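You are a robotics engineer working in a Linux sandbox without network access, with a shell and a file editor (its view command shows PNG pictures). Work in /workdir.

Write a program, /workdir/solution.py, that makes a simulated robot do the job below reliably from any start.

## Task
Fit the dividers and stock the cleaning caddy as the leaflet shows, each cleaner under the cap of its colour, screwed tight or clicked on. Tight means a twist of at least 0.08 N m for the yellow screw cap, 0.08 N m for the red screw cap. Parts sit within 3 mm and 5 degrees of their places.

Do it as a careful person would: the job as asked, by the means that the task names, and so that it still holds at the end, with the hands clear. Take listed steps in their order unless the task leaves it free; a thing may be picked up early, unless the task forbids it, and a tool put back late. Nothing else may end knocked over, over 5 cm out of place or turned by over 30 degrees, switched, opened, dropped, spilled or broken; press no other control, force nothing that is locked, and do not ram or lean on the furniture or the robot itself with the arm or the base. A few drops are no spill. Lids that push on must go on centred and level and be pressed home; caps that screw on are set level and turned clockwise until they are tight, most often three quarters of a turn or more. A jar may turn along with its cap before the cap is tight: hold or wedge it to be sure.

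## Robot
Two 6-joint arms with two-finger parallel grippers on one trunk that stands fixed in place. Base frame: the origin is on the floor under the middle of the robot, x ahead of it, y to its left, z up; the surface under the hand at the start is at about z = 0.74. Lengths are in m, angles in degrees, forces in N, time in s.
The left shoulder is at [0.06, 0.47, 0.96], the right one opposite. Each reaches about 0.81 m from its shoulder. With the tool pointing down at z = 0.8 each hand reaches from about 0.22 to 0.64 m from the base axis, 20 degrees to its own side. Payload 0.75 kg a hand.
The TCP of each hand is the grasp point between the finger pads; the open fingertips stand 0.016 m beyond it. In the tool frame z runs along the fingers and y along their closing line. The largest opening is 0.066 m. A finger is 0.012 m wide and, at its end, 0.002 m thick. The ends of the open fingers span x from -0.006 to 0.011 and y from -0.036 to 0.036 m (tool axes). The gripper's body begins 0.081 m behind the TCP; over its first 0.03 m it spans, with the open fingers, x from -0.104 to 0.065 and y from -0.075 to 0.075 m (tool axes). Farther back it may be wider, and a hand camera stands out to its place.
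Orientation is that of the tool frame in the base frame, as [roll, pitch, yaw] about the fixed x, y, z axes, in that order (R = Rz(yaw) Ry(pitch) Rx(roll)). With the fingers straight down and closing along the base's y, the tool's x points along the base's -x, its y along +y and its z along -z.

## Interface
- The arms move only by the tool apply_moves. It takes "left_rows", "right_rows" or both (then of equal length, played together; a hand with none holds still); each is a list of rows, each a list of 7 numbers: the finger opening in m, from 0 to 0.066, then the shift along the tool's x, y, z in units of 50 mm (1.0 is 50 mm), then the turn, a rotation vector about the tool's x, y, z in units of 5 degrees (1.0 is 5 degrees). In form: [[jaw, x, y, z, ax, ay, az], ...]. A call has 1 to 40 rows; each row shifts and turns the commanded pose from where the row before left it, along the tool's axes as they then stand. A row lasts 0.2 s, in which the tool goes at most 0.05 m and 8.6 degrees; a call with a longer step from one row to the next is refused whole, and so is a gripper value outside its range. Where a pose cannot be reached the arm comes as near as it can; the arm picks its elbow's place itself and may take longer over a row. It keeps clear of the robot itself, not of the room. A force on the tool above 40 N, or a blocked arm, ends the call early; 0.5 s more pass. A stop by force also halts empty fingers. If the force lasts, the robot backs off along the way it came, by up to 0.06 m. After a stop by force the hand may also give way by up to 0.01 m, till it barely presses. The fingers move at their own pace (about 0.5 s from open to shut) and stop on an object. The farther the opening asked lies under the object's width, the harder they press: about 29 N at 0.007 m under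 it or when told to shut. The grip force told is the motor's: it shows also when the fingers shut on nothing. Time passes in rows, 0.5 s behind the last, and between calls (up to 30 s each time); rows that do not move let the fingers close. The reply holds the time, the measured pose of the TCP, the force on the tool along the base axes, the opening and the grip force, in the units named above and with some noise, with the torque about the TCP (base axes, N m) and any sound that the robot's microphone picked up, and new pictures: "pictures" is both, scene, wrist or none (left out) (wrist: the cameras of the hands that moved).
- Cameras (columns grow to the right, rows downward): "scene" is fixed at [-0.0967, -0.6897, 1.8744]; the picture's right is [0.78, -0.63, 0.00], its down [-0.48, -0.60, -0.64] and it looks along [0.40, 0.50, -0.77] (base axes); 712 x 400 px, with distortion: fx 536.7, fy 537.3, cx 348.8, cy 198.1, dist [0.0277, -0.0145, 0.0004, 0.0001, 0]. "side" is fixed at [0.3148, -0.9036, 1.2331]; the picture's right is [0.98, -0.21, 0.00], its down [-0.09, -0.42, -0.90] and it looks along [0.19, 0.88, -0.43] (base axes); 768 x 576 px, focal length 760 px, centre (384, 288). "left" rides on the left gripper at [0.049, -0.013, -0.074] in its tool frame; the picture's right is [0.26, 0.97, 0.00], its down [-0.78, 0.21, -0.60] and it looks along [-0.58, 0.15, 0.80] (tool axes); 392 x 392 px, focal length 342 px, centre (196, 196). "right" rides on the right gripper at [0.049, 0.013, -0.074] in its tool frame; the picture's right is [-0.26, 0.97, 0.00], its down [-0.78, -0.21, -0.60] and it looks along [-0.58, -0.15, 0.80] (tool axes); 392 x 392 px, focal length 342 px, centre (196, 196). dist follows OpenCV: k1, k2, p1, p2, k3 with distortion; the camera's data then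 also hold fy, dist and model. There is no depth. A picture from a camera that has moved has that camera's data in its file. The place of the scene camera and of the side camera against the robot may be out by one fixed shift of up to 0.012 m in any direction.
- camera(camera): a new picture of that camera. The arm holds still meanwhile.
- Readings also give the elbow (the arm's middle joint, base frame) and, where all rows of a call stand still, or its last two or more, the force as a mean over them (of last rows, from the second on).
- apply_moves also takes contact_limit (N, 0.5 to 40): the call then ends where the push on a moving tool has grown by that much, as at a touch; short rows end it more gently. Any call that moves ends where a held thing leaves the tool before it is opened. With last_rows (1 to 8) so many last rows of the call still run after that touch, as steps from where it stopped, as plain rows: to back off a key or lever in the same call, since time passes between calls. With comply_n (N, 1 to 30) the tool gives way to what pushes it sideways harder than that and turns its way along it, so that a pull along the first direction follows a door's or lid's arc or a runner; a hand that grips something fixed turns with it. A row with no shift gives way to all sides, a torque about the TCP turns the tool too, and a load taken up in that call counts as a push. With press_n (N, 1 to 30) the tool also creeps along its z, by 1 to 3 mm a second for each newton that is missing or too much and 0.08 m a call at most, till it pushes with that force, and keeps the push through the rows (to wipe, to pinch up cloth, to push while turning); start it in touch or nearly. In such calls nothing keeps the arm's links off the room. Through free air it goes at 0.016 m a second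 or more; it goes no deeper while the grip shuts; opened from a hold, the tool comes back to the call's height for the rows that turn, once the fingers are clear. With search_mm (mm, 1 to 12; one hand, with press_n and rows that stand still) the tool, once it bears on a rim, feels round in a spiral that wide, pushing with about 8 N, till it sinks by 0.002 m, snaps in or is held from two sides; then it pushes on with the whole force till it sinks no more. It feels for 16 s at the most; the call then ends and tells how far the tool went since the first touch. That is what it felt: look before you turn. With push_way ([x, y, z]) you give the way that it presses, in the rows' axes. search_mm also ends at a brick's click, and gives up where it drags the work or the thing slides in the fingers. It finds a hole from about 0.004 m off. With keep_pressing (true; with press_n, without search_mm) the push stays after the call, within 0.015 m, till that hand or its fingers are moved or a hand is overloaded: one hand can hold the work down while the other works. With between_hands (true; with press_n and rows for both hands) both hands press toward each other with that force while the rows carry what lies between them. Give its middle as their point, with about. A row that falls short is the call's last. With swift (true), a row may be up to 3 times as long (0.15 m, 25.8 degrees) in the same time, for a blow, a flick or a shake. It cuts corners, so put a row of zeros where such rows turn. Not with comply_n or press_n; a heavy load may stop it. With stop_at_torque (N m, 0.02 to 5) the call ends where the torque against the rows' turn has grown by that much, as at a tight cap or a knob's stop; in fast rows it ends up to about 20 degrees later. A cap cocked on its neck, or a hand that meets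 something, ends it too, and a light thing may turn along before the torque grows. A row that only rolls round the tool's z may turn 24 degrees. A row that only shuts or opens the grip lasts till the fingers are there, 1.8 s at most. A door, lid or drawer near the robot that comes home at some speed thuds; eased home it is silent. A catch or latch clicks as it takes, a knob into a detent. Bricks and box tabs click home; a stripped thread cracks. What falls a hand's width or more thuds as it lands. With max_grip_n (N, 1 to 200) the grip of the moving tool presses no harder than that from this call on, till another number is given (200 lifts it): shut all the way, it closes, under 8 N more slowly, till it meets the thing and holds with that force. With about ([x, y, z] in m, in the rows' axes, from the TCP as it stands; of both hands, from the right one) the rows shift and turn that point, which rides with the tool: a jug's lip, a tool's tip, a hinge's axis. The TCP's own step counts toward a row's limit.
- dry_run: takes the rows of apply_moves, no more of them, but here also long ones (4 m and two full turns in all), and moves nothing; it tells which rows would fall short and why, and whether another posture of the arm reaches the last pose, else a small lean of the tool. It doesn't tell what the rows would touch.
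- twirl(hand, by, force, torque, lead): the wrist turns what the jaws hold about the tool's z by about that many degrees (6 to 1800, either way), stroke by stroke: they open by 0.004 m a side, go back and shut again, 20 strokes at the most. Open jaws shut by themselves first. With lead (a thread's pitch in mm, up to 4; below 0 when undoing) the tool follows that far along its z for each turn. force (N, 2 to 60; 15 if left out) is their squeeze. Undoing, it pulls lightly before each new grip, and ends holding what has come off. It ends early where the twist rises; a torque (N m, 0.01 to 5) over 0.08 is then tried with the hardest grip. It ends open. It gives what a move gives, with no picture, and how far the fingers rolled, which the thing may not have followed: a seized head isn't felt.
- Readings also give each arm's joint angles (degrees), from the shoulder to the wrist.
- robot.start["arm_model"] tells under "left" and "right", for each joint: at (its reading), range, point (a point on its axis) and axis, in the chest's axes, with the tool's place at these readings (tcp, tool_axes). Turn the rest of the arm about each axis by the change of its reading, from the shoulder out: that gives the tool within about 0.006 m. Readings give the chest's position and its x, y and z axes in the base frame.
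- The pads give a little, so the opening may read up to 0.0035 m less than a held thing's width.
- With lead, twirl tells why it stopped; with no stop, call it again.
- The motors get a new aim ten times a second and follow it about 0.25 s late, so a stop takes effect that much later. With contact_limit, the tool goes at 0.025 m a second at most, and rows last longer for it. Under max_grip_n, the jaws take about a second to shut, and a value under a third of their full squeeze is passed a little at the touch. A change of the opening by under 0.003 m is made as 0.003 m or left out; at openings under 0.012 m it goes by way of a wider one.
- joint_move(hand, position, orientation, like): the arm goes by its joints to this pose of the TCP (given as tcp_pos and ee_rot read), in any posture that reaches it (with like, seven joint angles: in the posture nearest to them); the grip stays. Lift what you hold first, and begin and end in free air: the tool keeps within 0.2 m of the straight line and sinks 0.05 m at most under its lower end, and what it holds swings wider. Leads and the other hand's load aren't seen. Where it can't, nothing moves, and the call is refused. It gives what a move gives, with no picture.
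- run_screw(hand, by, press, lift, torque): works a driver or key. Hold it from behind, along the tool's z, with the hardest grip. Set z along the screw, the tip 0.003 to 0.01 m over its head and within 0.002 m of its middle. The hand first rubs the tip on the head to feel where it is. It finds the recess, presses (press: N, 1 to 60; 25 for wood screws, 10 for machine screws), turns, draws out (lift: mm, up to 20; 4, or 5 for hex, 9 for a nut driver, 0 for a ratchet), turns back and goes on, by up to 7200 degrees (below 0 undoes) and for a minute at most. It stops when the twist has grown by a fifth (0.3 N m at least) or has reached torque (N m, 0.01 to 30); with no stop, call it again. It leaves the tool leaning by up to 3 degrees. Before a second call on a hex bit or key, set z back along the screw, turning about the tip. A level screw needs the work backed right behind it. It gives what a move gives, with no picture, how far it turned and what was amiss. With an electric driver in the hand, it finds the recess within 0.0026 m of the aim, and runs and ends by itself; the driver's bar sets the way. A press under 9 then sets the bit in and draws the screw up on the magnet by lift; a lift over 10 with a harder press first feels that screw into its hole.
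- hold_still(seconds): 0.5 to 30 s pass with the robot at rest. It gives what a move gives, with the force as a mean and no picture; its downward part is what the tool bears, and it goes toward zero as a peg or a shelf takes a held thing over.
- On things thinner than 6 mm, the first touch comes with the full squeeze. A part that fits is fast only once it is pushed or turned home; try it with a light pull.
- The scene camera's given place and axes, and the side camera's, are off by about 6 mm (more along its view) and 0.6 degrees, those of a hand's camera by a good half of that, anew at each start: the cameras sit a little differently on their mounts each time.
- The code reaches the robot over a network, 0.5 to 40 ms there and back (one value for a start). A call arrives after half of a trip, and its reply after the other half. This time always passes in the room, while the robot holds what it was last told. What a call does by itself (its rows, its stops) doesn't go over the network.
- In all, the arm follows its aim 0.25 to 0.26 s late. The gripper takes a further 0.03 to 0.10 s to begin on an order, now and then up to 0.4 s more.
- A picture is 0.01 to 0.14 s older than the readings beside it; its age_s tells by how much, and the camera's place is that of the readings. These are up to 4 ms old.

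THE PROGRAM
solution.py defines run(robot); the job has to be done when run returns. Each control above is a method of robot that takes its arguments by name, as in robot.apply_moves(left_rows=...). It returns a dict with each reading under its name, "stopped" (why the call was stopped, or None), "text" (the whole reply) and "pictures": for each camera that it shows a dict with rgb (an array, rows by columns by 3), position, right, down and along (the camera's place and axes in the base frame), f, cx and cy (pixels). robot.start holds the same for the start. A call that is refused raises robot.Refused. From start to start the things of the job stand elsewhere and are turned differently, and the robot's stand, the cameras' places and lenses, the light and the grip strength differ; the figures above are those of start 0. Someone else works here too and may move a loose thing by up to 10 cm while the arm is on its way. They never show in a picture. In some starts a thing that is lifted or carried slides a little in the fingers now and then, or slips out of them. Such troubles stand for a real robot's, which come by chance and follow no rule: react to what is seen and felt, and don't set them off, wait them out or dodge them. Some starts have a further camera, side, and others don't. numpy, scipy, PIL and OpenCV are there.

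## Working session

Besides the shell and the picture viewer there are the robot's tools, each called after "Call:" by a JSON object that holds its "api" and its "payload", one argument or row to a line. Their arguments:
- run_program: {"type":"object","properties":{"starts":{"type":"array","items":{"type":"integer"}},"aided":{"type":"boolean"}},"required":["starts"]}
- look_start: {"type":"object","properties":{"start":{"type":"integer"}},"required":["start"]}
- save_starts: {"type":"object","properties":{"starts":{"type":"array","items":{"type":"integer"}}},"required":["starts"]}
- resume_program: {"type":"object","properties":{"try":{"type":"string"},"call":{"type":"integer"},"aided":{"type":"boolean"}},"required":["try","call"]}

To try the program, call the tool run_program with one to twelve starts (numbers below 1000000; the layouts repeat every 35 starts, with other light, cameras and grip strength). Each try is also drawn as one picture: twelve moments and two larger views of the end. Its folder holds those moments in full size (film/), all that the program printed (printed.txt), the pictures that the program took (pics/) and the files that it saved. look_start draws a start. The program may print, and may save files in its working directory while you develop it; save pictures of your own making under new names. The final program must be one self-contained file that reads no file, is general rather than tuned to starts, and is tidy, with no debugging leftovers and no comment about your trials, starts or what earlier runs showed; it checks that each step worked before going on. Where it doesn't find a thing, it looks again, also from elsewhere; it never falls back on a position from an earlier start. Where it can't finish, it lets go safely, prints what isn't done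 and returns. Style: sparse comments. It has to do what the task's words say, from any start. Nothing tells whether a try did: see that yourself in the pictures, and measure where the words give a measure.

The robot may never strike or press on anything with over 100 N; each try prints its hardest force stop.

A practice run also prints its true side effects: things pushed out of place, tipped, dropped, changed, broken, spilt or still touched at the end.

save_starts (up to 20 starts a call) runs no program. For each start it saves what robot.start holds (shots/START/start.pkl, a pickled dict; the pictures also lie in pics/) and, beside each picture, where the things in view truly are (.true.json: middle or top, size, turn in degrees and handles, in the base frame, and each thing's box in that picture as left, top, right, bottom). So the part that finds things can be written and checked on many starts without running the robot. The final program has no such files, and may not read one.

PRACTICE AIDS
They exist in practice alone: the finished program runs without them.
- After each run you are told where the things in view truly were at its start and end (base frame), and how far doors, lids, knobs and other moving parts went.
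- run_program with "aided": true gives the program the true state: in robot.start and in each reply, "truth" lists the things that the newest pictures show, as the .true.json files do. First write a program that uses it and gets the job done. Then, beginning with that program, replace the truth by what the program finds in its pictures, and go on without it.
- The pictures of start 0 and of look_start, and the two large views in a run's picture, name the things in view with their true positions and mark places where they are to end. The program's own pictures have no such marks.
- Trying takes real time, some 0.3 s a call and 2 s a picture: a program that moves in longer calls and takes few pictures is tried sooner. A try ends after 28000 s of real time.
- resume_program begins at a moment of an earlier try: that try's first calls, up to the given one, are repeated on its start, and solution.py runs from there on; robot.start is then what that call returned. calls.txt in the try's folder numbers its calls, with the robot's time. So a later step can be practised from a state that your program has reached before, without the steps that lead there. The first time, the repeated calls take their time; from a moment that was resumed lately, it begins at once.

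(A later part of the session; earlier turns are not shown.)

```bash
cd /workdir && ls && wc -l src/*.py
```

```text
__pycache__
build.py
cal.py
calposes.pkl
cams.py
dev.py
devrun.py
dims.json
g.sh
kin.py
lib.py
models0.py
mont.py
ov.py
pics
runs
shots
solution.py
src
src_020
start0
t1.py
t10.py
t11.py
t12.py
t13.py
t14.py
t15.py
t16.py
t17.py
t18.py
t2.py
t3.py
t4.py
t5.py
t6.py
t7.py
t8.py
t9.py
top.py
truth.py
v
views.py
x1.py
x2.py
x3.py
  124 src/a_geom.py
   73 src/b_things.py
  212 src/c_pic.py
   97 src/d_belief.py
  144 src/e_arm.py
  252 src/f_scene.py
  233 src/g_body.py
  110 src/h_search.py
  152 src/i_handle.py
  109 src/j_place.py
  119 src/k_caps.py
  227 src/l_job.py
 1852 total
```

```bash
cd /workdir && cat src/a_geom.py src/b_things.py src/c_pic.py
```

```text
from collections import namedtuple
from functools import lru_cache
from itertools import product

import cv2
import numpy as np
from scipy.linalg import block_diag
from scipy.spatial import ConvexHull
from scipy.spatial.transform import Rotation

MM = 0.001
DEG = np.pi / 180
UP = np.array([0.0, 0.0, 1.0])
TABLE = 0.74


def rot(v):
    return cv2.Rodrigues(np.asarray(v, float))[0]


def rotvec(R):
    return Rotation.from_matrix(R).as_rotvec()


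def frame(p=(0, 0, 0), R=None):
    T = np.eye(4)
    T[:3, 3] = p
    if R is not None:
        T[:3, :3] = R
    return T


def standing(x, y, z, yaw=0.0):
    return frame((x, y, z), rot(UP * yaw))


def inv(T):
    return frame(-T[:3, :3].T @ T[:3, 3], T[:3, :3].T)


def carry(T, X):
    return np.asarray(X) @ T[:3, :3].T + T[:3, 3]


def nudge(T, d):
    """Shift a pose by d[:3] and turn it about its own origin by d[3:], both in the outer frame."""
    return frame(T[:3, 3] + d[:3], rot(d[3:]) @ T[:3, :3])


def gap(A, B):
    return np.r_[B[:3, 3] - A[:3, 3], rotvec(B[:3, :3] @ A[:3, :3].T)]


def heading(T):
    return np.arctan2(T[1, 0] - T[0, 1], T[0, 0] + T[1, 1])


def tilt(T):
    return np.arccos(np.clip(abs(T[2, 2]), 0, 1))


def wrap(a, period=2 * np.pi):
    return (a + period / 2) % period - period / 2


def norm(v):
    return float(np.linalg.norm(v))


def ramp(x, lo, hi):
    return np.clip((x - lo) / (hi - lo), 0, 1)


def spread(side, height, lean, yaw):
    """Standard deviations of a pose, from mm and degrees."""
    return np.array([side * MM, side * MM, height * MM, lean * DEG, lean * DEG, yaw * DEG])


def skew(v):
    return np.array([[0, -v[2], v[1]], [v[2], 0, -v[0]], [-v[1], v[0], 0]])


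class Solid:
    """A convex piece of a thing: its corners in mm, its paint, and whether its outline is measured."""

    def __init__(self, corners, paint, traced=True):
        self.verts = np.asarray(corners, float) * MM
        self.paint, self.traced = paint, traced
        planes = ConvexHull(self.verts).equations
        self.planes = planes[np.unique(planes.round(6), axis=0, return_index=True)[1]]
        self.centre = (self.verts.min(0) + self.verts.max(0)) / 2
        self.radius = np.linalg.norm(self.verts - self.centre, axis=1).max()

    def distance(self, points):
        return (points @ self.planes[:, :3].T + self.planes[:, 3]).max(1).min()

    def hit(self, origin, rays):
        t = np.full(len(rays), np.inf)
        to = self.centre - origin
        near = np.flatnonzero(to @ to - (rays @ to) ** 2 < self.radius ** 2)
        if len(near):
            slope = rays[near] @ self.planes[:, :3].T
            slope[slope == 0] = 1e-12
            cross = -(self.planes[:, :3] @ origin + self.planes[:, 3]) / slope
            enter = np.where(slope < 0, cross, -np.inf).max(1)
            leave = np.where(slope > 0, cross, np.inf).min(1)
            ok = (enter < leave) & (enter > 0)
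            t[near[ok]] = enter[ok]
        return t


def block(xs, ys, zs):
    return [(x, y, z) for x in xs for y in ys for z in zs]


def lathe(*rings):
    a = np.arange(40) * np.pi / 20
    return np.vstack([np.c_[r * np.cos(a), r * np.sin(a), np.full(40, z)] for r, z in rings])


def rounded(half, radius, z):
    a = np.concatenate([(k + np.linspace(0, 1, 4)) * np.pi / 2 for k in range(4)])
    side = np.repeat([(1, 1), (-1, 1), (-1, -1), (1, -1)], 4, axis=0)
    return np.c_[side * (np.asarray(half) - radius) + radius * np.c_[np.cos(a), np.sin(a)], np.full(16, z)]
def caddy_shape():
    solids = [Solid(block((-102, 102), (-67, 67), (0, 4)), "white", traced=False),
              Solid(block((-44, 44), (-69.2, -68.9), (15.5, 48.4)), "teal")]
    for s in (1, -1):
        solids += [Solid(block((-104.2, 104.2), (s * 66.3, s * 68.9), (0, 62.3)), "white"),
                   Solid(block((s * 101.6, s * 104.2), (-68.9, 68.9), (0, 62.3)), "white"),
                   Solid(block((s * 104.2, s * 116.4), (-39.4, 39.4), (58.5, 62)), "white")]
    return solids


def long_shape():
    teeth = ((-100.8, -36.8), (-32.2, 32.2), (36.8, 100.8))
    return [Solid(block((-100.8, 100.8), (-1.5, 1.5), (0, 27.5)), "teal")] + [
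        Solid(block(xs, (-1.5, 1.5), (26, 55.9)), "teal") for xs in teeth]


def short_shape():
    return [Solid(block((-65.4, 65.4), (-1.5, 1.5), (28.3, 55.9)), "teal")] + [
        Solid(block((s * 2.3, s * 65.4), (-1.5, 1.5), (0, 30)), "teal") for s in (1, -1)]


def rack_shape():
    return [Solid(solid.verts / MM + (0, y, 0), "teal")
            for shape, y in zip((long_shape, short_shape, short_shape), CLIPS) for solid in shape()]


def bottle_shape(colour):
    body = [rounded(24.6, 2.2, 0), rounded(26.6, 4.2, 2), rounded(26.6, 4.2, 83.8), rounded(23, 1, 87.4)]
    return [Solid(np.vstack(body), colour), Solid(lathe((25, 87.4), (11.7, 101)), colour),
            Solid(lathe((11.7, 101), (11.7, 110.6)), colour), Solid(lathe((10.7, 110.6), (10.7, 110.8)), "metal")]


def can_shape(colour):
    return [Solid(lathe((24.7, 0), (24.7, 101.4), (23.7, 102.4)), colour),
            Solid(lathe((21.2, 102.4), (10.9, 115.4)), "metal"), Solid(lathe((5.2, 115.4), (5.2, 125)), "metal")]


def shaker_shape(colour):
    return [Solid(lathe((26.7, 0), (26.7, 84.1), (25.7, 85.1)), colour),
            Solid(lathe((23.3, 85.1), (23.3, 94), (22.3, 95)), "metal")]


def cap_shape(colour, radius, height):
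    return [Solid(lathe((radius, 0), (radius, height - 0.6), (radius - 0.6, height)), colour)]


@lru_cache(maxsize=None)
def finger_shapes(jaw, traced):
    y = jaw / MM / 2
    tips = [Solid(block((-1.35, 8.28), (s * y, s * (y + 2.63)), (14.9,))
                  + block((-22.7, 20.5), (s * (y + 5.8), s * (y + 28.1)), (-45,)), "dark", traced) for s in (1, -1)]
    return tips + [Solid(block((-25, 25), (s * (y + 5), s * (y + 36)), (-45, -66)), "dark", False) for s in (1, -1)]


GRIPPER = [Solid(block(*spans), "dark", False) for spans in (
    ((-25, 25), (-75, 75), (-115, -78)), ((25, 68), (-25, 25), (-102, -80)),
    ((-115, -25), (-22, 22), (-160, -100)), ((-30, 30), (-35, 35), (-230, -115)))]
ROBOT_STAND = Solid(block((-300, 190), (-700, 700), (600, 823)), "dark", False)
KEEP_OUT = Solid(block((-300, 190), (-700, 700), (600, 845)), "dark", False)

# the leaflet's plan, seen from the label: colour, kind, column and row, in the order of its steps
STOCK = (("yellow", "bottle", -1, 1), ("blue", "can", 0, 1), ("orange", "can", 1, 1),
         ("green", "shaker", -1, -1), ("purple", "shaker", 0, -1), ("red", "bottle", 1, -1))
CELL = (69 * MM, 34 * MM)
CADDY_FLOOR = 4 * MM
CADDY_RIM = 62 * MM
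TRAY = 4 * MM
CLIPS = (-40, 0, 40)
CLEANER_SHAPES = {"bottle": bottle_shape, "can": can_shape, "shaker": shaker_shape}
CAP_SIZES = {"bottle": (17.5, 19.0), "can": (24.9, 31.8), "shaker": (27.4, 14.9)}
# how high a cap's foot stands on its cleaner when it is laid on, and when it is fast
CAP_RESTS = {"bottle": 104 * MM, "can": 101 * MM, "shaker": 87.3 * MM}
CAP_SEATS = {"bottle": 98.3 * MM, "can": 100 * MM, "shaker": 86.3 * MM}
# the range of hue in degrees, and the saturation from which a paint counts
HUES = {"red": (-11, 15, 0.33), "orange": (14, 40, 0.38), "yellow": (36, 68, 0.36), "green": (72, 145, 0.3),
        "teal": (167, 197, 0.34), "blue": (196, 236, 0.28), "purple": (243, 301, 0.26)}
OPPONENT = np.array([[0.23, 0.23, 0.23], [0.707, -0.707, 0.0], [0.408, 0.408, -0.816]], np.float32)


class Picture:
    def __init__(self, data):
        self.rgb = data["rgb"]
        self.size = np.array(self.rgb.shape[1::-1])
        self.focal = np.array([data["f"], data.get("fy", data["f"])])
        self.middle = np.array([data["cx"], data["cy"]]) - 0.5
        self.dist = np.asarray(data.get("dist", np.zeros(5)), float)
        axes = np.linalg.svd(np.c_[data["right"], data["down"], data["along"]])
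        self.given = frame(data["position"], axes[0] @ axes[2])
        img = cv2.GaussianBlur(self.rgb.astype(np.float32), (0, 0), 0.7)
        self.colour = img @ OPPONENT.T
        hue, sat, val = cv2.split(cv2.cvtColor(img / 255, cv2.COLOR_RGB2HSV))
        self.paint = {}
        for name, (low, high, least) in HUES.items():
            off, width = wrap(hue - (low + high) / 2, 360), (high - low) / 2
            if name == "orange":  # where red is clipped, orange drifts toward yellow
                off = np.where(off > 0, off * ramp(img[..., 0], 262, 238), off)
            self.paint[name] = (ramp(np.abs(off), width + 3.5, width - 3.5) * ramp(sat, least - 0.1, least + 0.1)
                                * ramp(sat * val, 0.03, 0.09))
        glare = 0.48 * ramp(np.abs(hue - 184), 16, 9) * ramp(sat, 0.12, 0.24) * ramp(val, 0.2, 0.3)
        self.paint["teal"] = np.maximum(self.paint["teal"], glare)
        warmth = img[..., 0] / (img[..., 1] + 1)
        self.paint["white"] = ramp(warmth, 0.8, 1.0) * ramp(sat, 0.3, 0.2) * ramp(val, 0.12, 0.3)
        self.paint["metal"] = self.paint["white"] * 0.6
        self.paint["dark"] = ramp(val, 0.55, 0.15) * ramp(sat * val, 0.16, 0.08)

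    def project(self, Q):
        xy = Q[:, :2] / Q[:, 2:]
        if self.dist.any():
            k1, k2, p1, p2, k3 = self.dist
            x, y = xy.T
            r = np.minimum(x * x + y * y, 1.5)
            s = 1 + r * (k1 + r * (k2 + r * k3))
            xy = np.c_[x * s + 2 * p1 * x * y + p2 * (r + 2 * x * x), y * s + p1 * (r + 2 * y * y) + 2 * p2 * x * y]
        return xy * self.focal + self.middle

    def flow(self, Q, centre):
        """How the points' pixels move with a shift of their thing and a turn about its centre."""
        shift = np.zeros((len(Q), 2, 3))
        shift[:, 0, 0], shift[:, 1, 1], shift[:, :, 2] = 1, 1, -Q[:, :2] / Q[:, 2:]
        shift *= self.focal[:, None] / Q[:, 2, None, None]
        return np.concatenate([shift, np.cross((Q - centre)[:, None], shift)], axis=2)

    def rays(self, uv):
        xy = (np.asarray(uv, float).reshape(-1, 2) - self.middle) / self.focal
        if self.dist.any():
            xy = cv2.undistortPoints(xy[:, None], np.eye(3), self.dist)[:, 0]
        d = np.c_[xy, np.ones(len(xy))]
        return d / np.linalg.norm(d, axis=1, keepdims=True)

    def inside(self, uv, margin=3):
        return ((uv > margin) & (uv < self.size - 1 - margin)).all(-1)


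def sample(img, uv):
    shape = uv.shape[:-1]
    flat = uv.reshape(-1, uv.shape[-2], 2).astype(np.float32)
    out = cv2.remap(img, flat, None, cv2.INTER_LINEAR, borderMode=cv2.BORDER_REPLICATE)
    return out.reshape(shape + img.shape[2:])


def cast(pieces, rays):
    """The nearest piece along each camera ray (-1 for none); pieces are (name, solid, pose in the camera)."""
    depth, which = np.full(len(rays), np.inf), np.full(len(rays), -1)
    last = None
    for k, (name, solid, T) in enumerate(pieces):
        if T is not last:
            origin, local, last = inv(T)[:3, 3], rays @ T[:3, :3], T
        t = solid.hit(origin, local)
        closer = t < depth
        depth[closer], which[closer] = t[closer], k
    return which, depth


class Outline:
    """Points on the visible borders of one thing, as a camera should see them."""

    def __init__(self, pic, thing, T, others):
        pieces = [(thing.name, solid, T) for solid in thing.solids] + others
        rims = [self.rim(pic, solid, T, k) for k, solid in enumerate(thing.solids) if solid.traced]
        rim = np.vstack(rims)
        self.X, self.normal, self.owner = rim[:, :3], rim[:, 3:5], rim[:, 5].astype(int)
        self.follow(pic, T)
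        self.keep(pic.inside(self.uv))
        if not len(self.uv):
            return
        paints = np.array([p[1].paint for p in pieces] + ["none"])
        own = np.arange(len(pieces) + 1) < len(thing.solids)
        probes = pic.rays(self.uv + np.array([-0.7, 0.7, 3.0, -3.0])[:, None, None] * self.normal)
        distance = np.linalg.norm(self.Q, axis=1)
        which, depth = cast(pieces, np.vstack([probes, self.Q / distance[:, None]]))
        within, beside, beyond, deeper = which.reshape(5, -1)[:4]
        self.inner, self.outer = paints[self.owner], paints[beside]
        self.keep(own[within] & (paints[within] == self.inner) & (self.outer != self.inner) & (self.outer != "dark")
                  & (distance < depth[-len(distance):] + 1.5 * MM) & (paints[beyond] == self.outer)
                  & ((paints[deeper] != "dark") | (self.inner == "dark")))

    @staticmethod
    def rim(pic, solid, T, owner):
        Q = carry(T, solid.verts)
        if Q[:, 2].min() < 0.008:
            return np.zeros((0, 6))
        uv = pic.project(Q)
        a = cv2.convexHull(uv.astype(np.float32), returnPoints=False)[:, 0]
        b = np.roll(a, -1)
        side = uv[b] - uv[a]
        length = np.linalg.norm(side, axis=1) + 1e-9
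        ends = np.cumsum(length)
        s = np.arange(2, min(ends[-1], 6000), 4)
        e = np.searchsorted(ends, s)
        f = 1 - (ends[e] - s) / length[e]
        f = (f / Q[b[e], 2] / (f / Q[b[e], 2] + (1 - f) / Q[a[e], 2]))[:, None]
        normal = side[e, ::-1] * [1, -1] / length[e, None]
        normal *= np.sign(((uv[a[e]] - uv.mean(0)) * normal).sum(1))[:, None]
        return np.c_[solid.verts[a[e]] * (1 - f) + solid.verts[b[e]] * f, normal, np.full(len(s), owner)]

    def keep(self, mask):
        for key, value in list(vars(self).items()):
            setattr(self, key, value[mask])

    def follow(self, pic, T):
        self.Q = carry(T, self.X)
        self.uv = pic.project(self.Q)
        self.flow = pic.flow(self.Q, T[:3, 3])

    def contrast(self, pic, inside, outside, rows=slice(None)):
        """How well the paints at these pairs of places suit the borders; one row for each point."""
        total = np.zeros(inside.shape[:2], np.float32)
        for names, sign in ((self.inner[rows], 1), (self.outer[rows], -1)):
            for name in set(names) - {"none"}:
                at = names == name
                weight = 0.3 if name in ("white", "metal") and sign < 0 else 1
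                total[at] += sign * weight * (sample(pic.paint[name], inside[at]) - sample(pic.paint[name], outside[at]))
        return np.clip(total, 0, 1) * pic.inside(inside, 0) * pic.inside(outside, 0)

    def align(self, pic, S):
        """A rough change of pose, drawn from the covariance S, that lays the outline on the paint."""
        rows = slice(None, None, 1 + len(self.uv) // 90)
        flow, uv, normal = self.flow[rows], self.uv[rows, None], self.normal[rows, None]
        rng, root = np.random.default_rng(0), np.linalg.cholesky(S)
        mean, scatter = np.zeros(6), 1.4 * np.eye(6)
        for _ in range(5):
            draws = mean + np.vstack([np.zeros(6), rng.normal(size=(500, 6))]) @ scatter.T
            moved = (flow @ root @ draws.T).transpose(0, 2, 1)
            reach = np.clip(0.5 * moved.std(1).mean(), 2, 8)
            at = uv + moved
            score = sum(self.contrast(pic, at - d * normal, at + d * normal, rows).mean(0) for d in (reach, reach / 2))
            best = draws[np.argsort(0.006 * (draws ** 2).sum(1) - score)[:25]]
            mean = best.mean(0)
            scatter = np.linalg.cholesky(np.cov(best.T) + 0.12 * scatter @ scatter.T)
        return root @ best[:5].mean(0)

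    def search(self, pic, reach):
        """The two likeliest borders on each normal: their offsets in pixels and their weights."""
        line = self.uv[:, None] + np.arange(-reach - 3, reach + 4)[:, None] * self.normal[:, None]
        along = self.normal[:, None, ::-1] * [1, -1]
        colour = sum(sample(pic.colour, line + k * along) for k in (-1.2, 0, 1.2)) / 3
        slope = np.linalg.norm(colour[:, 3:-1] - colour[:, 1:-3], axis=2) / 2
        n = line.shape[1]
        step = sum(self.contrast(pic, line[:, 3 - k:n - 3 - k], line[:, 3 + k:n - 3 + k]) for k in (2, 3)) / 2
        left, mid, right = slope[:, :-2], slope[:, 1:-1], slope[:, 2:]
        score = ((mid >= left) & (mid > right)) * ramp(step, 0.05, 0.6) * mid / (mid + 4) * ramp(mid, 1.0, 2.5)
        offset = np.arange(-reach, reach + 1) + 0.5 * (left - right) / np.minimum(left - 2 * mid + right, -1e-6)
        best = np.argsort(-score, axis=1)[:, :2]
        return np.take_along_axis(offset, best, 1), np.take_along_axis(score, best, 1)


Fit = namedtuple("Fit", "step information share points")


def trace(pic, thing, start, S, others, within=None):
    """Fit a thing's outline from the pose start, known to the covariance S; within limits its shift in pixels."""
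    outline = Outline(pic, thing, start, others)
    if len(outline.uv) < 14:
        return None
    T, search = start, S
    if within:
        flow = outline.flow.mean(0)
        search = S - S @ flow.T @ np.linalg.solve(flow @ S @ flow.T + within ** 2 * np.eye(2), flow @ S)
    if np.einsum("nij,jk,nik->n", outline.flow, search, outline.flow).mean() > 2.5 ** 2:
        T = nudge(start, outline.align(pic, search))
        outline = Outline(pic, thing, T, others)
    # the seventh unknown is how far blur swells the outline
    prior = block_diag(np.linalg.inv(S), 1 / 0.35 ** 2)
    for reach, width in ((7, 3.0), (5, 1.6), (3, 0.9), (3, 0.7)):
        if width == 0.9 and norm(gap(start, T) * [1, 1, 1, 0.1, 0.1, 0.1]) > 2 * MM:
            outline = Outline(pic, thing, T, others)
        n = len(outline.uv)
        if n < 14:
            return None
        offsets, scores = outline.search(pic, reach)
        J = np.c_[np.einsum("ni,nij->nj", outline.normal, outline.flow), np.ones(n)]
        so_far, step = np.r_[gap(start, T), 0], np.zeros(7)
        variance = (0.5 * width) ** 2 * max(1, n / 30)
        for _ in range(4):
            miss = offsets - (J @ step)[:, None]
            weights = scores / (1 + (miss / width) ** 2) ** 2
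            pick = np.arange(n), weights.argmax(1)
            H = J.T @ (J * weights[pick][:, None]) / variance
            step = np.linalg.solve(H + prior, J.T @ (weights * offsets)[pick] / variance - prior @ so_far)
        T = nudge(T, step[:6])
        outline.follow(pic, T)
    good = ((np.abs(miss) < 1.1) & (scores > 0.08)).any(1)
    plain = (outline.inner != "metal") & (np.abs(outline.X[:, 2] - thing.label[0]) >= thing.label[1])
    information = H[:6, :6] - np.outer(H[:6, 6], H[6, :6]) / (H[6, 6] + prior[6, 6])
    return Fit(gap(start, T), information, good.sum() / max((good | plain).sum(), 0.4 * n), n)
```

```bash
cd /workdir && cat src/d_belief.py src/e_arm.py src/f_scene.py
```

```text
def lever(R, p):
    """Maps a shift, and a turn about p, both in the axes R, to a twist about the base origin."""
    return np.block([[R, skew(p) @ R], [np.zeros((3, 3)), R]])


class Belief:
    """A Kalman filter over the errors of both arms, of their cameras and of every thing's pose."""

    def __init__(self):
        self.P, self.members = np.zeros((0, 0)), []

    def enrol(self, member, sigmas):
        first = len(self.P)
        self.P = block_diag(self.P, np.diag(sigmas ** 2))
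        self.members.append(member)
        return np.arange(first, len(self.P))

    def fade(self, slots, keep, sigmas):
        self.P[slots] *= keep
        self.P[:, slots] *= keep
        self.P[slots, slots] += sigmas ** 2

    def between(self, camera, node):
        """The node's pose in the camera, how the errors bear on it, and its covariance."""
        C, T = camera.where(), node.where()
        G = np.linalg.solve(lever(C[:3, :3], T[:3, 3]), node.jacobian() - camera.jacobian())
        return inv(C) @ T, G, G @ self.P @ G.T + np.diag(spread(0.1, 0.1, 0.05, 0.05) ** 2)

    def fuse(self, G, S, fit):
        PG, H = self.P @ G.T, fit.information
        change = PG @ np.linalg.solve(S, fit.step)
        self.P -= PG @ np.linalg.solve(np.eye(6) + H @ S, H) @ PG.T
        self.P = (self.P + self.P.T) / 2
        for member in self.members:
            member.correct(change[member.slots])


class Node:
    """An estimated pose, held in the frame of the hand or thing that carries it."""

    label = (0, 0)

    def __init__(self, belief, name, solids=(), pose=None, parent=None, sigmas=np.zeros(6)):
        self.belief, self.name, self.solids, self.pose, self.parent = belief, name, solids, pose, parent
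        self.slots = belief.enrol(self, sigmas)

    def where(self):
        return self.pose if self.parent is None else self.parent.where() @ self.pose

    def jacobian(self):
        J = np.zeros((6, len(self.belief.P))) if self.parent is None else self.parent.jacobian()
        axes = np.eye(3) if self.parent is None else self.parent.where()[:3, :3]
        J[:, self.slots] += lever(axes, self.where()[:3, 3])
        return J

    def correct(self, change):
        if self.pose is not None:
            self.pose = nudge(self.pose, change)

    def loosen(self, sigmas):
        self.belief.fade(self.slots, 1, sigmas)

    def put(self, pose, sigmas, parent=None):
        self.pose, self.parent = pose, parent
        self.belief.fade(self.slots, 0, sigmas)

    def hand_to(self, parent):
        T, J, P = self.where(), self.jacobian(), self.belief.P
        if parent is None:
            M = np.linalg.solve(lever(np.eye(3), T[:3, 3]), J)
        else:
            M = np.linalg.solve(lever(parent.where()[:3, :3], T[:3, 3]), J - parent.jacobian())
            T = inv(parent.where()) @ T
        P[self.slots] = M @ P
        P[:, self.slots] = P @ M.T
        self.pose, self.parent = T, parent


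class Thing(Node):
    def __init__(self, belief, name, kind, paint, solids):
        super().__init__(belief, name, solids)
        self.kind, self.paint, self.seat, self.origin, self.fast = kind, paint, None, None, False
        corners = np.vstack([solid.verts for solid in solids])
        self.half, self.height = corners.max(0)[:2], corners[:, 2].max()
        if kind in ("can", "shaker"):
            self.label = 0.4 * self.height, 0.27 * self.height
        self.middle = UP * self.height / 2
        self.radius = np.linalg.norm(corners - self.middle, axis=1).max()

    def rides_on(self, carrier):
        return self.parent is carrier or isinstance(self.parent, Thing) and self.parent.rides_on(carrier)

    def centre(self):
        return carry(self.where(), self.middle)

    def top(self):
        return carry(self.where(), UP * self.height)
UPPER, FORE, HAND, CROOK = 0.3, 0.3, 0.1997, 0.06
LOWEST = np.array([-170, -60, 27, -150, 14, -168]) * DEG
HIGHEST = np.array([170, 66, 150, 150, 120, 168]) * DEG
FRICTION = np.array([0.15, 0.9, 0.6, 0.2, 0.3, 0.15]) * DEG
STIFFNESS = np.array([43, 265, 227, 10.4, 37, 10.4])
ARM_ERRORS = np.r_[np.array([1.5, 1.5, 1.5, 3, 3, 3]) * DEG, spread(4, 4, 0.5, 0.5)]
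WOBBLE = spread(0.8, 0.8, 0.2, 0.2)
MOUNT_ERRORS = spread(3, 3, 0.4, 0.4)


def about(axis, angle):
    return rot(np.eye(3)[axis] * angle)


def pointing(yaw, lean=0.0, roll=0.0):
    """Tool axes, fingers down: lean swings them toward yaw, about their closing line; roll swings them leftward."""
    return about(2, yaw) @ about(0, roll) @ about(1, -lean) @ np.diag([-1.0, 1, -1])


class Arm:
    """One arm: its kinematics, the errors of its readings, and the aim that its motors hold."""

    def __init__(self, belief, name, start):
        self.belief, self.name, self.side = belief, name, 1 if name == "right" else -1
        self.shoulder = np.round(np.add(start["chest position"], start["arm_model"][name]["point"][1]), 3)
        self.errors, self.sag = np.zeros(18), np.zeros(6)
        self.slots = belief.enrol(self, np.r_[ARM_ERRORS, WOBBLE])
        self.read, self.held, self.gripped = self.reading(start), None, 0.0
        self.sense(start)
        self.aim, self.jaw = self.read, self.width
        self.mount = inv(self.read) @ Picture(start["pictures"][name]).given
        self.camera = Node(belief, name + " camera", pose=self.mount, parent=self, sigmas=MOUNT_ERRORS)
        self.fingers = Node(belief, name + " fingers", pose=np.eye(4), parent=self)

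    def reading(self, reply):
        turn = Rotation.from_euler("xyz", reply[self.name + "_ee_rot"], degrees=True)
        return frame(reply[self.name + "_tcp_pos"], turn.as_matrix())

    def sense(self, reply):
        self.q = np.radians(reply[self.name + "_joint angles"])[[0, 1, 3, 4, 5, 6]]
        self.width, self.force = reply[self.name + "_grip_width"], np.array(reply[self.name + "_contact_force"])
        self.stands_at(self.reading(reply))

    def stands_at(self, read):
        keep = self.likeness(read)
        self.errors[12:] *= keep
        self.belief.fade(self.slots[12:], keep, WOBBLE * np.sqrt(1 - keep ** 2) * (2 if self.held else 1))
        self.belief.fade(self.slots[:6], 1, np.full(6, 0.03 * DEG) * np.sqrt(1 - keep ** 2))
        q = self.solve(read)
        self.read, self.q = read, self.q if q is None else q

    def took(self, pic):
        self.stands_at(pic.given @ inv(self.mount))

    def likeness(self, T):
        d = gap(self.read, T)
        return np.exp(-(norm(d[:3]) + 0.2 * norm(d[3:])) / 0.25)

    def chain(self, q):
        """The tool's pose, and a point and the axis of each joint."""
        s = self.side
        waist = about(2, s * q[0])
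        upper = waist @ about(1, q[1])
        fore = upper @ about(1, q[2] - np.pi / 2)
        rolled = fore @ about(0, s * q[3])
        hand = rolled @ about(1, q[4]) @ about(0, s * q[5])
        elbow = self.shoulder + upper @ (CROOK, 0, UPPER)
        wrist = elbow + FORE * fore[:, 0]
        points = np.array([self.shoulder, self.shoulder, elbow, wrist, wrist, wrist])
        axes = np.array([s * UP, waist[:, 1], waist[:, 1], s * fore[:, 0], rolled[:, 1], s * hand[:, 0]])
        return frame(wrist + HAND * hand[:, 0], hand @ about(1, np.pi / 2)), points, axes

    def solve(self, T):
        w = T[:3, 3] - HAND * T[:3, 2] - self.shoulder
        d, upper, crook = norm(w), np.hypot(CROOK, UPPER), np.arctan2(CROOK, UPPER)
        if not 0.1 < d < upper + FORE:
            return None
        waist = np.arctan2(w[1], w[0])
        shoulder = np.arccos(w[2] / d) - np.arccos((upper ** 2 + d * d - FORE ** 2) / (2 * upper * d)) - crook
        elbow = np.pi - np.arccos((upper ** 2 + FORE ** 2 - d * d) / (2 * upper * FORE)) + crook
        M = (about(2, waist) @ about(1, shoulder + elbow - np.pi / 2)).T @ T[:3, :3] @ about(1, -np.pi / 2)
        return np.array([self.side * waist, shoulder, elbow, self.side * np.arctan2(M[1, 0], -M[2, 0]),
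                         np.arccos(np.clip(M[0, 0], -1, 1)), self.side * np.arctan2(M[0, 1], M[0, 2])])

    def stand(self):
        return nudge(frame(self.shoulder), self.errors[6:12]) @ frame(-self.shoulder)

    def reached(self, q):
        return nudge(self.stand() @ self.chain(q + self.errors[:6])[0], self.errors[12:])

    def where(self):
        return self.reached(self.q)

    def joints(self, T, margin=0.0):
        """The joint readings at which the tool truly is at T, or None if that is out of range."""
        q = self.solve(inv(self.stand()) @ nudge(T, -self.errors[12:] * self.likeness(T)))
        if q is None:
            return None
        q = q - self.errors[:6]
        return q if (q > LOWEST + margin).all() and (q < HIGHEST - margin / 2).all() else None

    def jacobian(self):
        T, points, axes = self.chain(self.q + self.errors[:6])
        J = np.zeros((6, len(self.belief.P)))
        J[:, self.slots] = np.hstack([np.vstack([np.cross(points, axes).T, axes.T]),
                                      lever(np.eye(3), self.shoulder), lever(np.eye(3), T[:3, 3])])
        return J

    def correct(self, change):
        self.errors += change

    def rest(self, q):
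        """The middle of the band, about their aim, in which friction lets the joints come to rest."""
        T, points, _ = self.chain(q)
        out = np.hypot(*(points[3] - self.shoulder)[:2])
        return np.array([0, 1.15 * out, -0.27, 0, 0.17, 0]) * DEG + self.sag

    def rows(self, path):
        """Rows that lead the joints along a path; the aim runs ahead of them by their friction."""
        rows, last, self.way = [], self.q, np.zeros(6)
        for q in path:
            self.way = np.clip(self.way + (q - last) / (0.1 * DEG), -1, 1)
            aim = self.chain(np.maximum(q - self.rest(q) + self.way * FRICTION, LOWEST - 3 * DEG))[0]
            step = inv(self.aim) @ aim
            shift, turn = step[:3, 3], rotvec(step[:3, :3])
            parts = int(max(norm(shift) / 0.048, norm(turn) / (8.3 * DEG))) + 1
            for k in range(parts):
                rows.append([self.jaw, *(rot(-turn * k / parts) @ shift / parts / 0.05), *(turn / parts / (5 * DEG))])
            self.aim, last = aim, q
        return rows

    def give(self, q, point, force):
        """How far each joint's aim has to lead for a point of the tool to push with this force."""
        T, points, axes = self.chain(q)
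        return np.cross(axes, carry(T, point) - points) @ force / STIFFNESS

    def learn(self, before):
        """Follow the band's middle from where the joints came to rest after a free move."""
        aimed = self.solve(self.aim)
        if aimed is not None:
            off = wrap(self.q - aimed) - self.rest(self.q)
            moved = (self.q - before) * np.sign(self.way) > 0.15 * DEG
            beyond = off - np.clip(off, -FRICTION - 0.1 * DEG, FRICTION + 0.1 * DEG)
            self.sag += np.where(moved, 0.3 * (off + np.sign(self.way) * FRICTION - beyond), 0) + beyond
GOOD_FIT = 0.42
DEBUG = False  # dbg


class Scene:
    """The things of the job, and what the hands' cameras tell about them."""

    def __init__(self, start):
        belief = self.belief = Belief()
        self.left, self.right = Arm(belief, "left", start), Arm(belief, "right", start)
        self.arms = (self.left, self.right)
        self.caddy = Thing(belief, "caddy", "caddy", "white", caddy_shape())
        self.dividers = [Thing(belief, "long divider", "divider", "teal", long_shape())] + [
            Thing(belief, f"short divider {k}", "divider", "teal", short_shape()) for k in (1, 2)]
        self.cleaners = [Thing(belief, f"{colour} {kind}", kind, colour, CLEANER_SHAPES[kind](colour))
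                         for colour, kind, _, _ in STOCK]
        self.caps = [Thing(belief, f"{colour} cap", "screw cap" if kind == "bottle" else "push cap", colour,
                           cap_shape(colour, *CAP_SIZES[kind])) for colour, kind, _, _ in STOCK]
        self.rack = Thing(belief, "rack", "rack", "teal", rack_shape())
        self.things = [self.caddy] + self.dividers + self.cleaners + self.caps

    def known(self):
        return [thing for thing in self.things if thing.pose is not None]

    def pieces(self, C, without=None, toward=None):
        """The solids that a camera at C may see; with toward, only those in line with that thing."""
        back = inv(C)
        pieces = [("stand", ROBOT_STAND, back)]
        for thing in self.known():
            T = back @ thing.where()
            if thing is not without and (toward is None or self.in_line(C[:3, 3], thing, toward)):
                pieces += [(thing.name, solid, T) for solid in thing.solids]
        for arm in self.arms:
            T = back @ arm.where()
            if arm.fingers is not without:
                own = norm(C[:3, 3] - arm.camera.where()[:3, 3]) < MM
                solids = finger_shapes(round(arm.width, 4), False) + ([] if own else GRIPPER)
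                pieces += [(arm.name, solid, T) for solid in solids]
        return pieces

    @staticmethod
    def in_line(eye, a, b):
        u, v = a.centre() - eye, b.centre() - eye
        apart = np.arccos(np.clip(u @ v / norm(u) / norm(v), -1, 1))
        return apart < np.arcsin(min(1, a.radius / norm(u))) + np.arcsin(min(1, b.radius / norm(v))) + 0.1

    def fit(self, arm, pic, node, within=None):
        T, G, S = self.belief.between(arm.camera, node)
        others = self.pieces(arm.camera.where(), node, node if isinstance(node, Thing) else None)
        return G, S, trace(pic, node, T, S, others, within)

    def fit_fingers(self, arm, pic):
        arm.fingers.solids = finger_shapes(round(arm.width, 4), True)
        return self.fit(arm, pic, arm.fingers)

    def in_view(self, arm, pic, thing):
        Q = carry(inv(arm.camera.where()), thing.centre())
        margin = thing.radius / max(Q[2], 0.05) * pic.focal[0] * 0.7
        return Q[2] > 0.03 and norm(Q) < 0.65 and pic.inside(pic.project(Q[None]), -margin)[0]

    def observe(self, arm, pic, things):
        """Refine the things' poses from a picture; returns, for those in sight, the share of their outline found."""
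        shares = {}
        for thing in things:
            if thing.pose is None or not self.in_view(arm, pic, thing):
                continue
            G, S, fit = self.fit(arm, pic, thing)
            if fit is None:
                continue
            if fit.share < 0.6:
                if fit.points < 30 or self.hidden(arm, pic, thing):
                    continue
                G, S, fit = self.refit(arm, pic, thing, fit) or (G, S, fit)
            if fit.share > GOOD_FIT:
                self.belief.fuse(G, S, fit)
            shares[thing] = fit.share
        return shares

    def hidden(self, arm, pic, thing):
        return (thing is not self.caddy and not thing.rides_on(arm)
                and self.filled(arm.camera.where(), pic, thing, thing.where())[0] < 0.25)

    def refit(self, arm, pic, thing, poor):
        """A clearly better fit on the idea that the thing has been pushed, or has slid in the fingers."""
        saved, moved = self.belief.P.copy(), thing.parent if thing.fast else thing
        moved.loosen(spread(6, 6, 5, 5) if moved.parent in self.arms else spread(3, 3, 4, 0) if moved.parent in self.cleaners
                     else spread(6, 1, 3 if moved.kind == "divider" else 0.5, 4))
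        G, S, fit = self.fit(arm, pic, thing)
        if fit and fit.share > max(0.55, poor.share + 0.15) and fit.points > 0.6 * poor.points:
            print('   refit',thing.name,'%.2f -> %.2f'%(poor.share,fit.share),fit.step/U)  # dbg
            return G, S, fit
        self.belief.P = saved

    @staticmethod
    def on_level(C, pic, uv, z):
        rays = pic.rays(uv) @ C[:3, :3].T
        return C[:3, 3] + rays * ((z - C[2, 3]) / np.minimum(rays[:, 2], -0.05))[:, None]

    @staticmethod
    def silhouette(C, pic, thing, pose, paint, grow=0):
        mask, T = np.zeros(pic.rgb.shape[:2], np.uint8), inv(C) @ pose
        for solid in thing.solids:
            Q = carry(T, solid.verts)
            if solid.paint == paint and Q[:, 2].min() > 0.01:
                cv2.fillConvexPoly(mask, cv2.convexHull(np.rint(pic.project(Q)).astype(np.int32)), 1)
        return cv2.dilate(mask, np.ones((2 * grow + 1,) * 2, np.uint8)) > 0

    def unclaimed(self, C, pic, thing):
        """Where the picture has the thing's paint and no other known thing accounts for it."""
        mask = pic.paint[thing.paint] > 0.5
        for other in self.known():
            if other is not thing and any(solid.paint == thing.paint for solid in other.solids):
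                mask &= ~self.silhouette(C, pic, other, other.where(), thing.paint, 3)
        return mask

    def blob_guesses(self, C, pic, thing):
        mask, foot, guesses = self.unclaimed(C, pic, thing), TABLE + TRAY, []
        count, labels, stats, _ = cv2.connectedComponentsWithStats(mask.astype(np.uint8), connectivity=4)
        for k in 1 + np.flatnonzero(stats[1:, cv2.CC_STAT_AREA] > 120):
            blob, options = np.argwhere(labels == k)[:, ::-1], []
            for level in (0.15, 0.3, 0.45, 0.6, 0.75) if thing in self.cleaners else (0.55,):
                points = self.on_level(C, pic, blob, foot + level * thing.height)[:, :2]
                centre, yaw = points.mean(0), 0.0
                if thing.kind == "divider":
                    along = np.linalg.eigh(np.cov(points.T))[1][:, 1]
                    ends = np.percentile((points - centre) @ along, [1, 99])
                    slant = thing.height * abs((centre - C[:2, 3]) @ along) / (C[2, 3] - foot - level * thing.height)
                    if not 0.55 < np.ptp(ends) / (2 * thing.half[0] + slant) < 1.2:
                        continue
                    centre, yaw = centre + along * ends.mean(), np.arctan2(along[1], along[0])
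                if 0.15 < centre[0] < (0.77 if thing.kind == "divider" else 0.72) and abs(centre[1]) < 0.65:
                    shape = self.silhouette(C, pic, thing, standing(*centre, foot, yaw), thing.paint)
                    covered = (shape & mask).sum()
                    if covered > (0.07 if thing in self.cleaners else 0.15) * shape.sum() and len(blob) < 1.8 * shape.sum():
                        options.append((covered - 0.2 * shape.sum(), centre, yaw))
            if options:
                _, centre, yaw = max(options, key=lambda option: option[0])
                guesses += [(standing(*centre, foot, yaw + turn * DEG), blob)
                            for turn in ((0, 30, -30) if thing.kind == "bottle" else (0,))]
        return guesses

    def rack_guesses(self, C, pic):
        """Slide the rack's shape, at many headings, over each large patch of its paint."""
        mask, foot, peaks = self.unclaimed(C, pic, self.rack), TABLE + TRAY, []
        vote = (np.where(mask, 1, -1) * (1 - pic.paint["dark"])).astype(np.float32)
        vote = cv2.copyMakeBorder(cv2.resize(vote, None, fx=0.5, fy=0.5, interpolation=cv2.INTER_AREA), *[24] * 4, 0)
        _, _, stats, middles = cv2.connectedComponentsWithStats(mask.astype(np.uint8))
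        for uv in middles[1:][stats[1:, cv2.CC_STAT_AREA] > 700]:
            for yaw in np.radians(np.arange(0, 360, 12)):
                at = uv
                for _ in range(2):
                    pose = standing(*self.on_level(C, pic, at, foot + 0.03)[0, :2], foot, yaw)
                    shape = self.silhouette(C, pic, self.rack, pose, "teal")[::2, ::2].astype(np.float32)
                    _, score, _, shift = cv2.minMaxLoc(cv2.matchTemplate(vote, shape, cv2.TM_CCORR))
                    at = at + 2 * (np.array(shift) - 24)
                peaks.append((score, standing(*self.on_level(C, pic, at, foot + 0.03)[0, :2], foot, yaw)))
        peaks.sort(key=lambda peak: -peak[0])
        return [(T, np.argwhere(mask & self.silhouette(C, pic, self.rack, T, "teal", 20))[:, ::-1])
                for score, T in peaks[:3] if score > 300]

    def caddy_guesses(self, C, pic):
        """Slide the rim's shape, at many headings, over a map of all that is not table."""
        pitch, corner = 4 * MM, np.array([0.05, -0.6])
        cells = np.stack(np.meshgrid(np.arange(190), np.arange(300), indexing="ij"), -1)
        Q = carry(inv(C), np.dstack([corner + cells * pitch, np.full(cells.shape[:2], TABLE + CADDY_RIM)]))
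        uv = pic.project(np.maximum(Q, (-9, -9, 0.01)).reshape(-1, 3)).reshape(cells.shape)
        solid = pic.paint["white"]
        if any(thing.parent is self.caddy for thing in self.known()):
            solid = np.max([solid] + [pic.paint[name] for name in HUES], axis=0)
        seen = pic.inside(uv) * (1 - sample(pic.paint["dark"], uv))
        top = (seen * (sample(solid, uv) - 0.5)).astype(np.float32)
        offsets = np.stack(np.meshgrid(*[np.arange(-38, 39) * pitch] * 2, indexing="ij"), -1)
        peaks, last = [], 0 if self.caddy.pose is None else heading(self.caddy.where())
        for yaw in last + np.radians(np.arange(-90, 90, 10)):
            out = (np.abs(offsets @ about(2, yaw)[:2, :2]) - (0.105, 0.069)).max(-1)
            inner, ring = out < 0, (out > 0.008) & (out < 0.032)
            score = cv2.filter2D(top, -1, inner / inner.sum() - ring / ring.sum(), borderType=cv2.BORDER_CONSTANT)
            score[int((0.68 - corner[0]) / pitch):] = -1
            cell = np.unravel_index(score.argmax(), score.shape)
            peaks.append((score.max(), standing(*(corner + np.array(cell) * pitch), TABLE, yaw)))
        peaks.sort(key=lambda peak: -peak[0])
        return [(T, None) for score, T in peaks[:4] if score > 0.3]

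    def filled(self, C, pic, thing, pose):
        """How much of the thing shows at this pose, and the share of that which has its paint; labels are left out."""
        T = inv(C) @ pose
        corners = pic.project(np.maximum(np.vstack([carry(T, solid.verts) for solid in thing.solids]), (-9, -9, 0.02)))
        uv = np.stack(np.meshgrid(*np.linspace(corners.min(0), corners.max(0), 30).T), -1).reshape(-1, 2)
        rays = pic.rays(uv)
        which, depth = cast([(thing.name, solid, T) for solid in thing.solids], rays)
        uv, rays, depth, which = (a[which >= 0] for a in (uv, rays, depth, which))
        shown = pic.inside(uv, 0) & (cast(self.pieces(C, thing, thing), rays)[1] > depth)
        plain = shown & (np.array([solid.paint for solid in thing.solids])[which] == thing.paint)
        if thing in self.cleaners:
            plain &= carry(inv(T), rays * depth[:, None])[:, 2] > 0.68 * thing.height
        if plain.sum() < 5:
            return shown.sum() / max(len(shown), 1), 0.0
        return shown.mean(), (sample(pic.paint[thing.paint], uv[None, plain]) > (0.5 if thing is self.caddy else 0.2)).mean()

    def find(self, arm, pic, thing):
        """Search a picture for a thing, wherever it may stand."""
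        C, best = arm.camera.where(), None
        before, saved = (thing.pose, thing.parent), self.belief.P.copy()
        sigmas = {"caddy": spread(50, 0.2, 0.1, 8), "divider": spread(50, 1, 0.7, 8), "rack": spread(50, 0.5, 0.2, 6),
                  "bottle": spread(50, 1.5, 0.2, 12)}.get(thing.kind, spread(50, 2, 0.2, 0.5))
        guesses = (self.caddy_guesses(C, pic) if thing is self.caddy else self.rack_guesses(C, pic) if thing is self.rack
                   else self.blob_guesses(C, pic, thing))
        for T, blob in guesses:
            thing.put(T, sigmas)
            G, S, fit = self.fit(arm, pic, thing, within=12)
            if fit is None or fit.points < (100 if thing in (self.caddy, self.rack) else 25):
                continue
            thing.pose = C @ nudge(inv(C) @ T, fit.step)
            shown, fill = self.filled(C, pic, thing, thing.pose)
            merit = fit.share * ramp(shown, 0.45, 0.65) * (ramp(fill, 0.7, 0.9) if thing in self.caps else ramp(fill, 0.55, 0.8))
            if blob is not None:
                merit *= self.silhouette(C, pic, thing, thing.pose, thing.paint, 2)[blob[:, 1], blob[:, 0]].mean() ** 2
            if DEBUG: print('      ',thing.name,thing.pose[:3,3],'share %.2f n %d shown %.2f fill %.2f merit %.2f'%(fit.share,fit.points,shown,fill,merit),self.crowded(thing))  # dbg
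            if merit > (best[0] if best else 0.42) and not self.crowded(thing):
                best = merit, T, G, S, fit
        if best is None:
            (thing.pose, thing.parent), self.belief.P = before, saved
            return False
        thing.put(best[1], sigmas)
        self.belief.fuse(*best[2:])
        return True

    def crowded(self, thing):
        """Whether this pose would put the thing and another loose one in the same place."""
        for other in self.known():
            if other is not thing and other.parent is None:
                for a, b in ((thing, other), (other, thing)):
                    if (np.abs(carry(inv(a.where()), b.centre())[:2]) < a.half + 0.3 * b.half.min()).all():
                        return True
        return False

    def label_side(self, arm, pic):
        """+1 if the picture shows the label where the caddy's pose has it, -1 if opposite, 0 if it cannot tell."""
        C, T = arm.camera.where(), self.caddy.where()
        for side in (1, -1):
            patch = carry(T, MM * np.array(block(np.arange(-38, 39, 4), (-69.5 * side,), np.arange(20, 45, 4))))
            sight = C[:3, 3] - patch.mean(0)
            if -side * T[:3, 1] @ sight < 0.17 * norm(sight):
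                continue
            Q = carry(inv(C), patch)
            distance = np.linalg.norm(Q, axis=1)
            uv = pic.project(Q)
            shown = pic.inside(uv) & (cast(self.pieces(C), Q / distance[:, None])[1] > distance - 3 * MM)
            if shown.mean() > 0.35:
                teal, white = (sample(pic.paint[name], uv[None, shown]).mean() for name in ("teal", "white"))
                return side if teal > 0.25 else -side if teal < 0.04 and white > 0.5 else 0
        return 0
```

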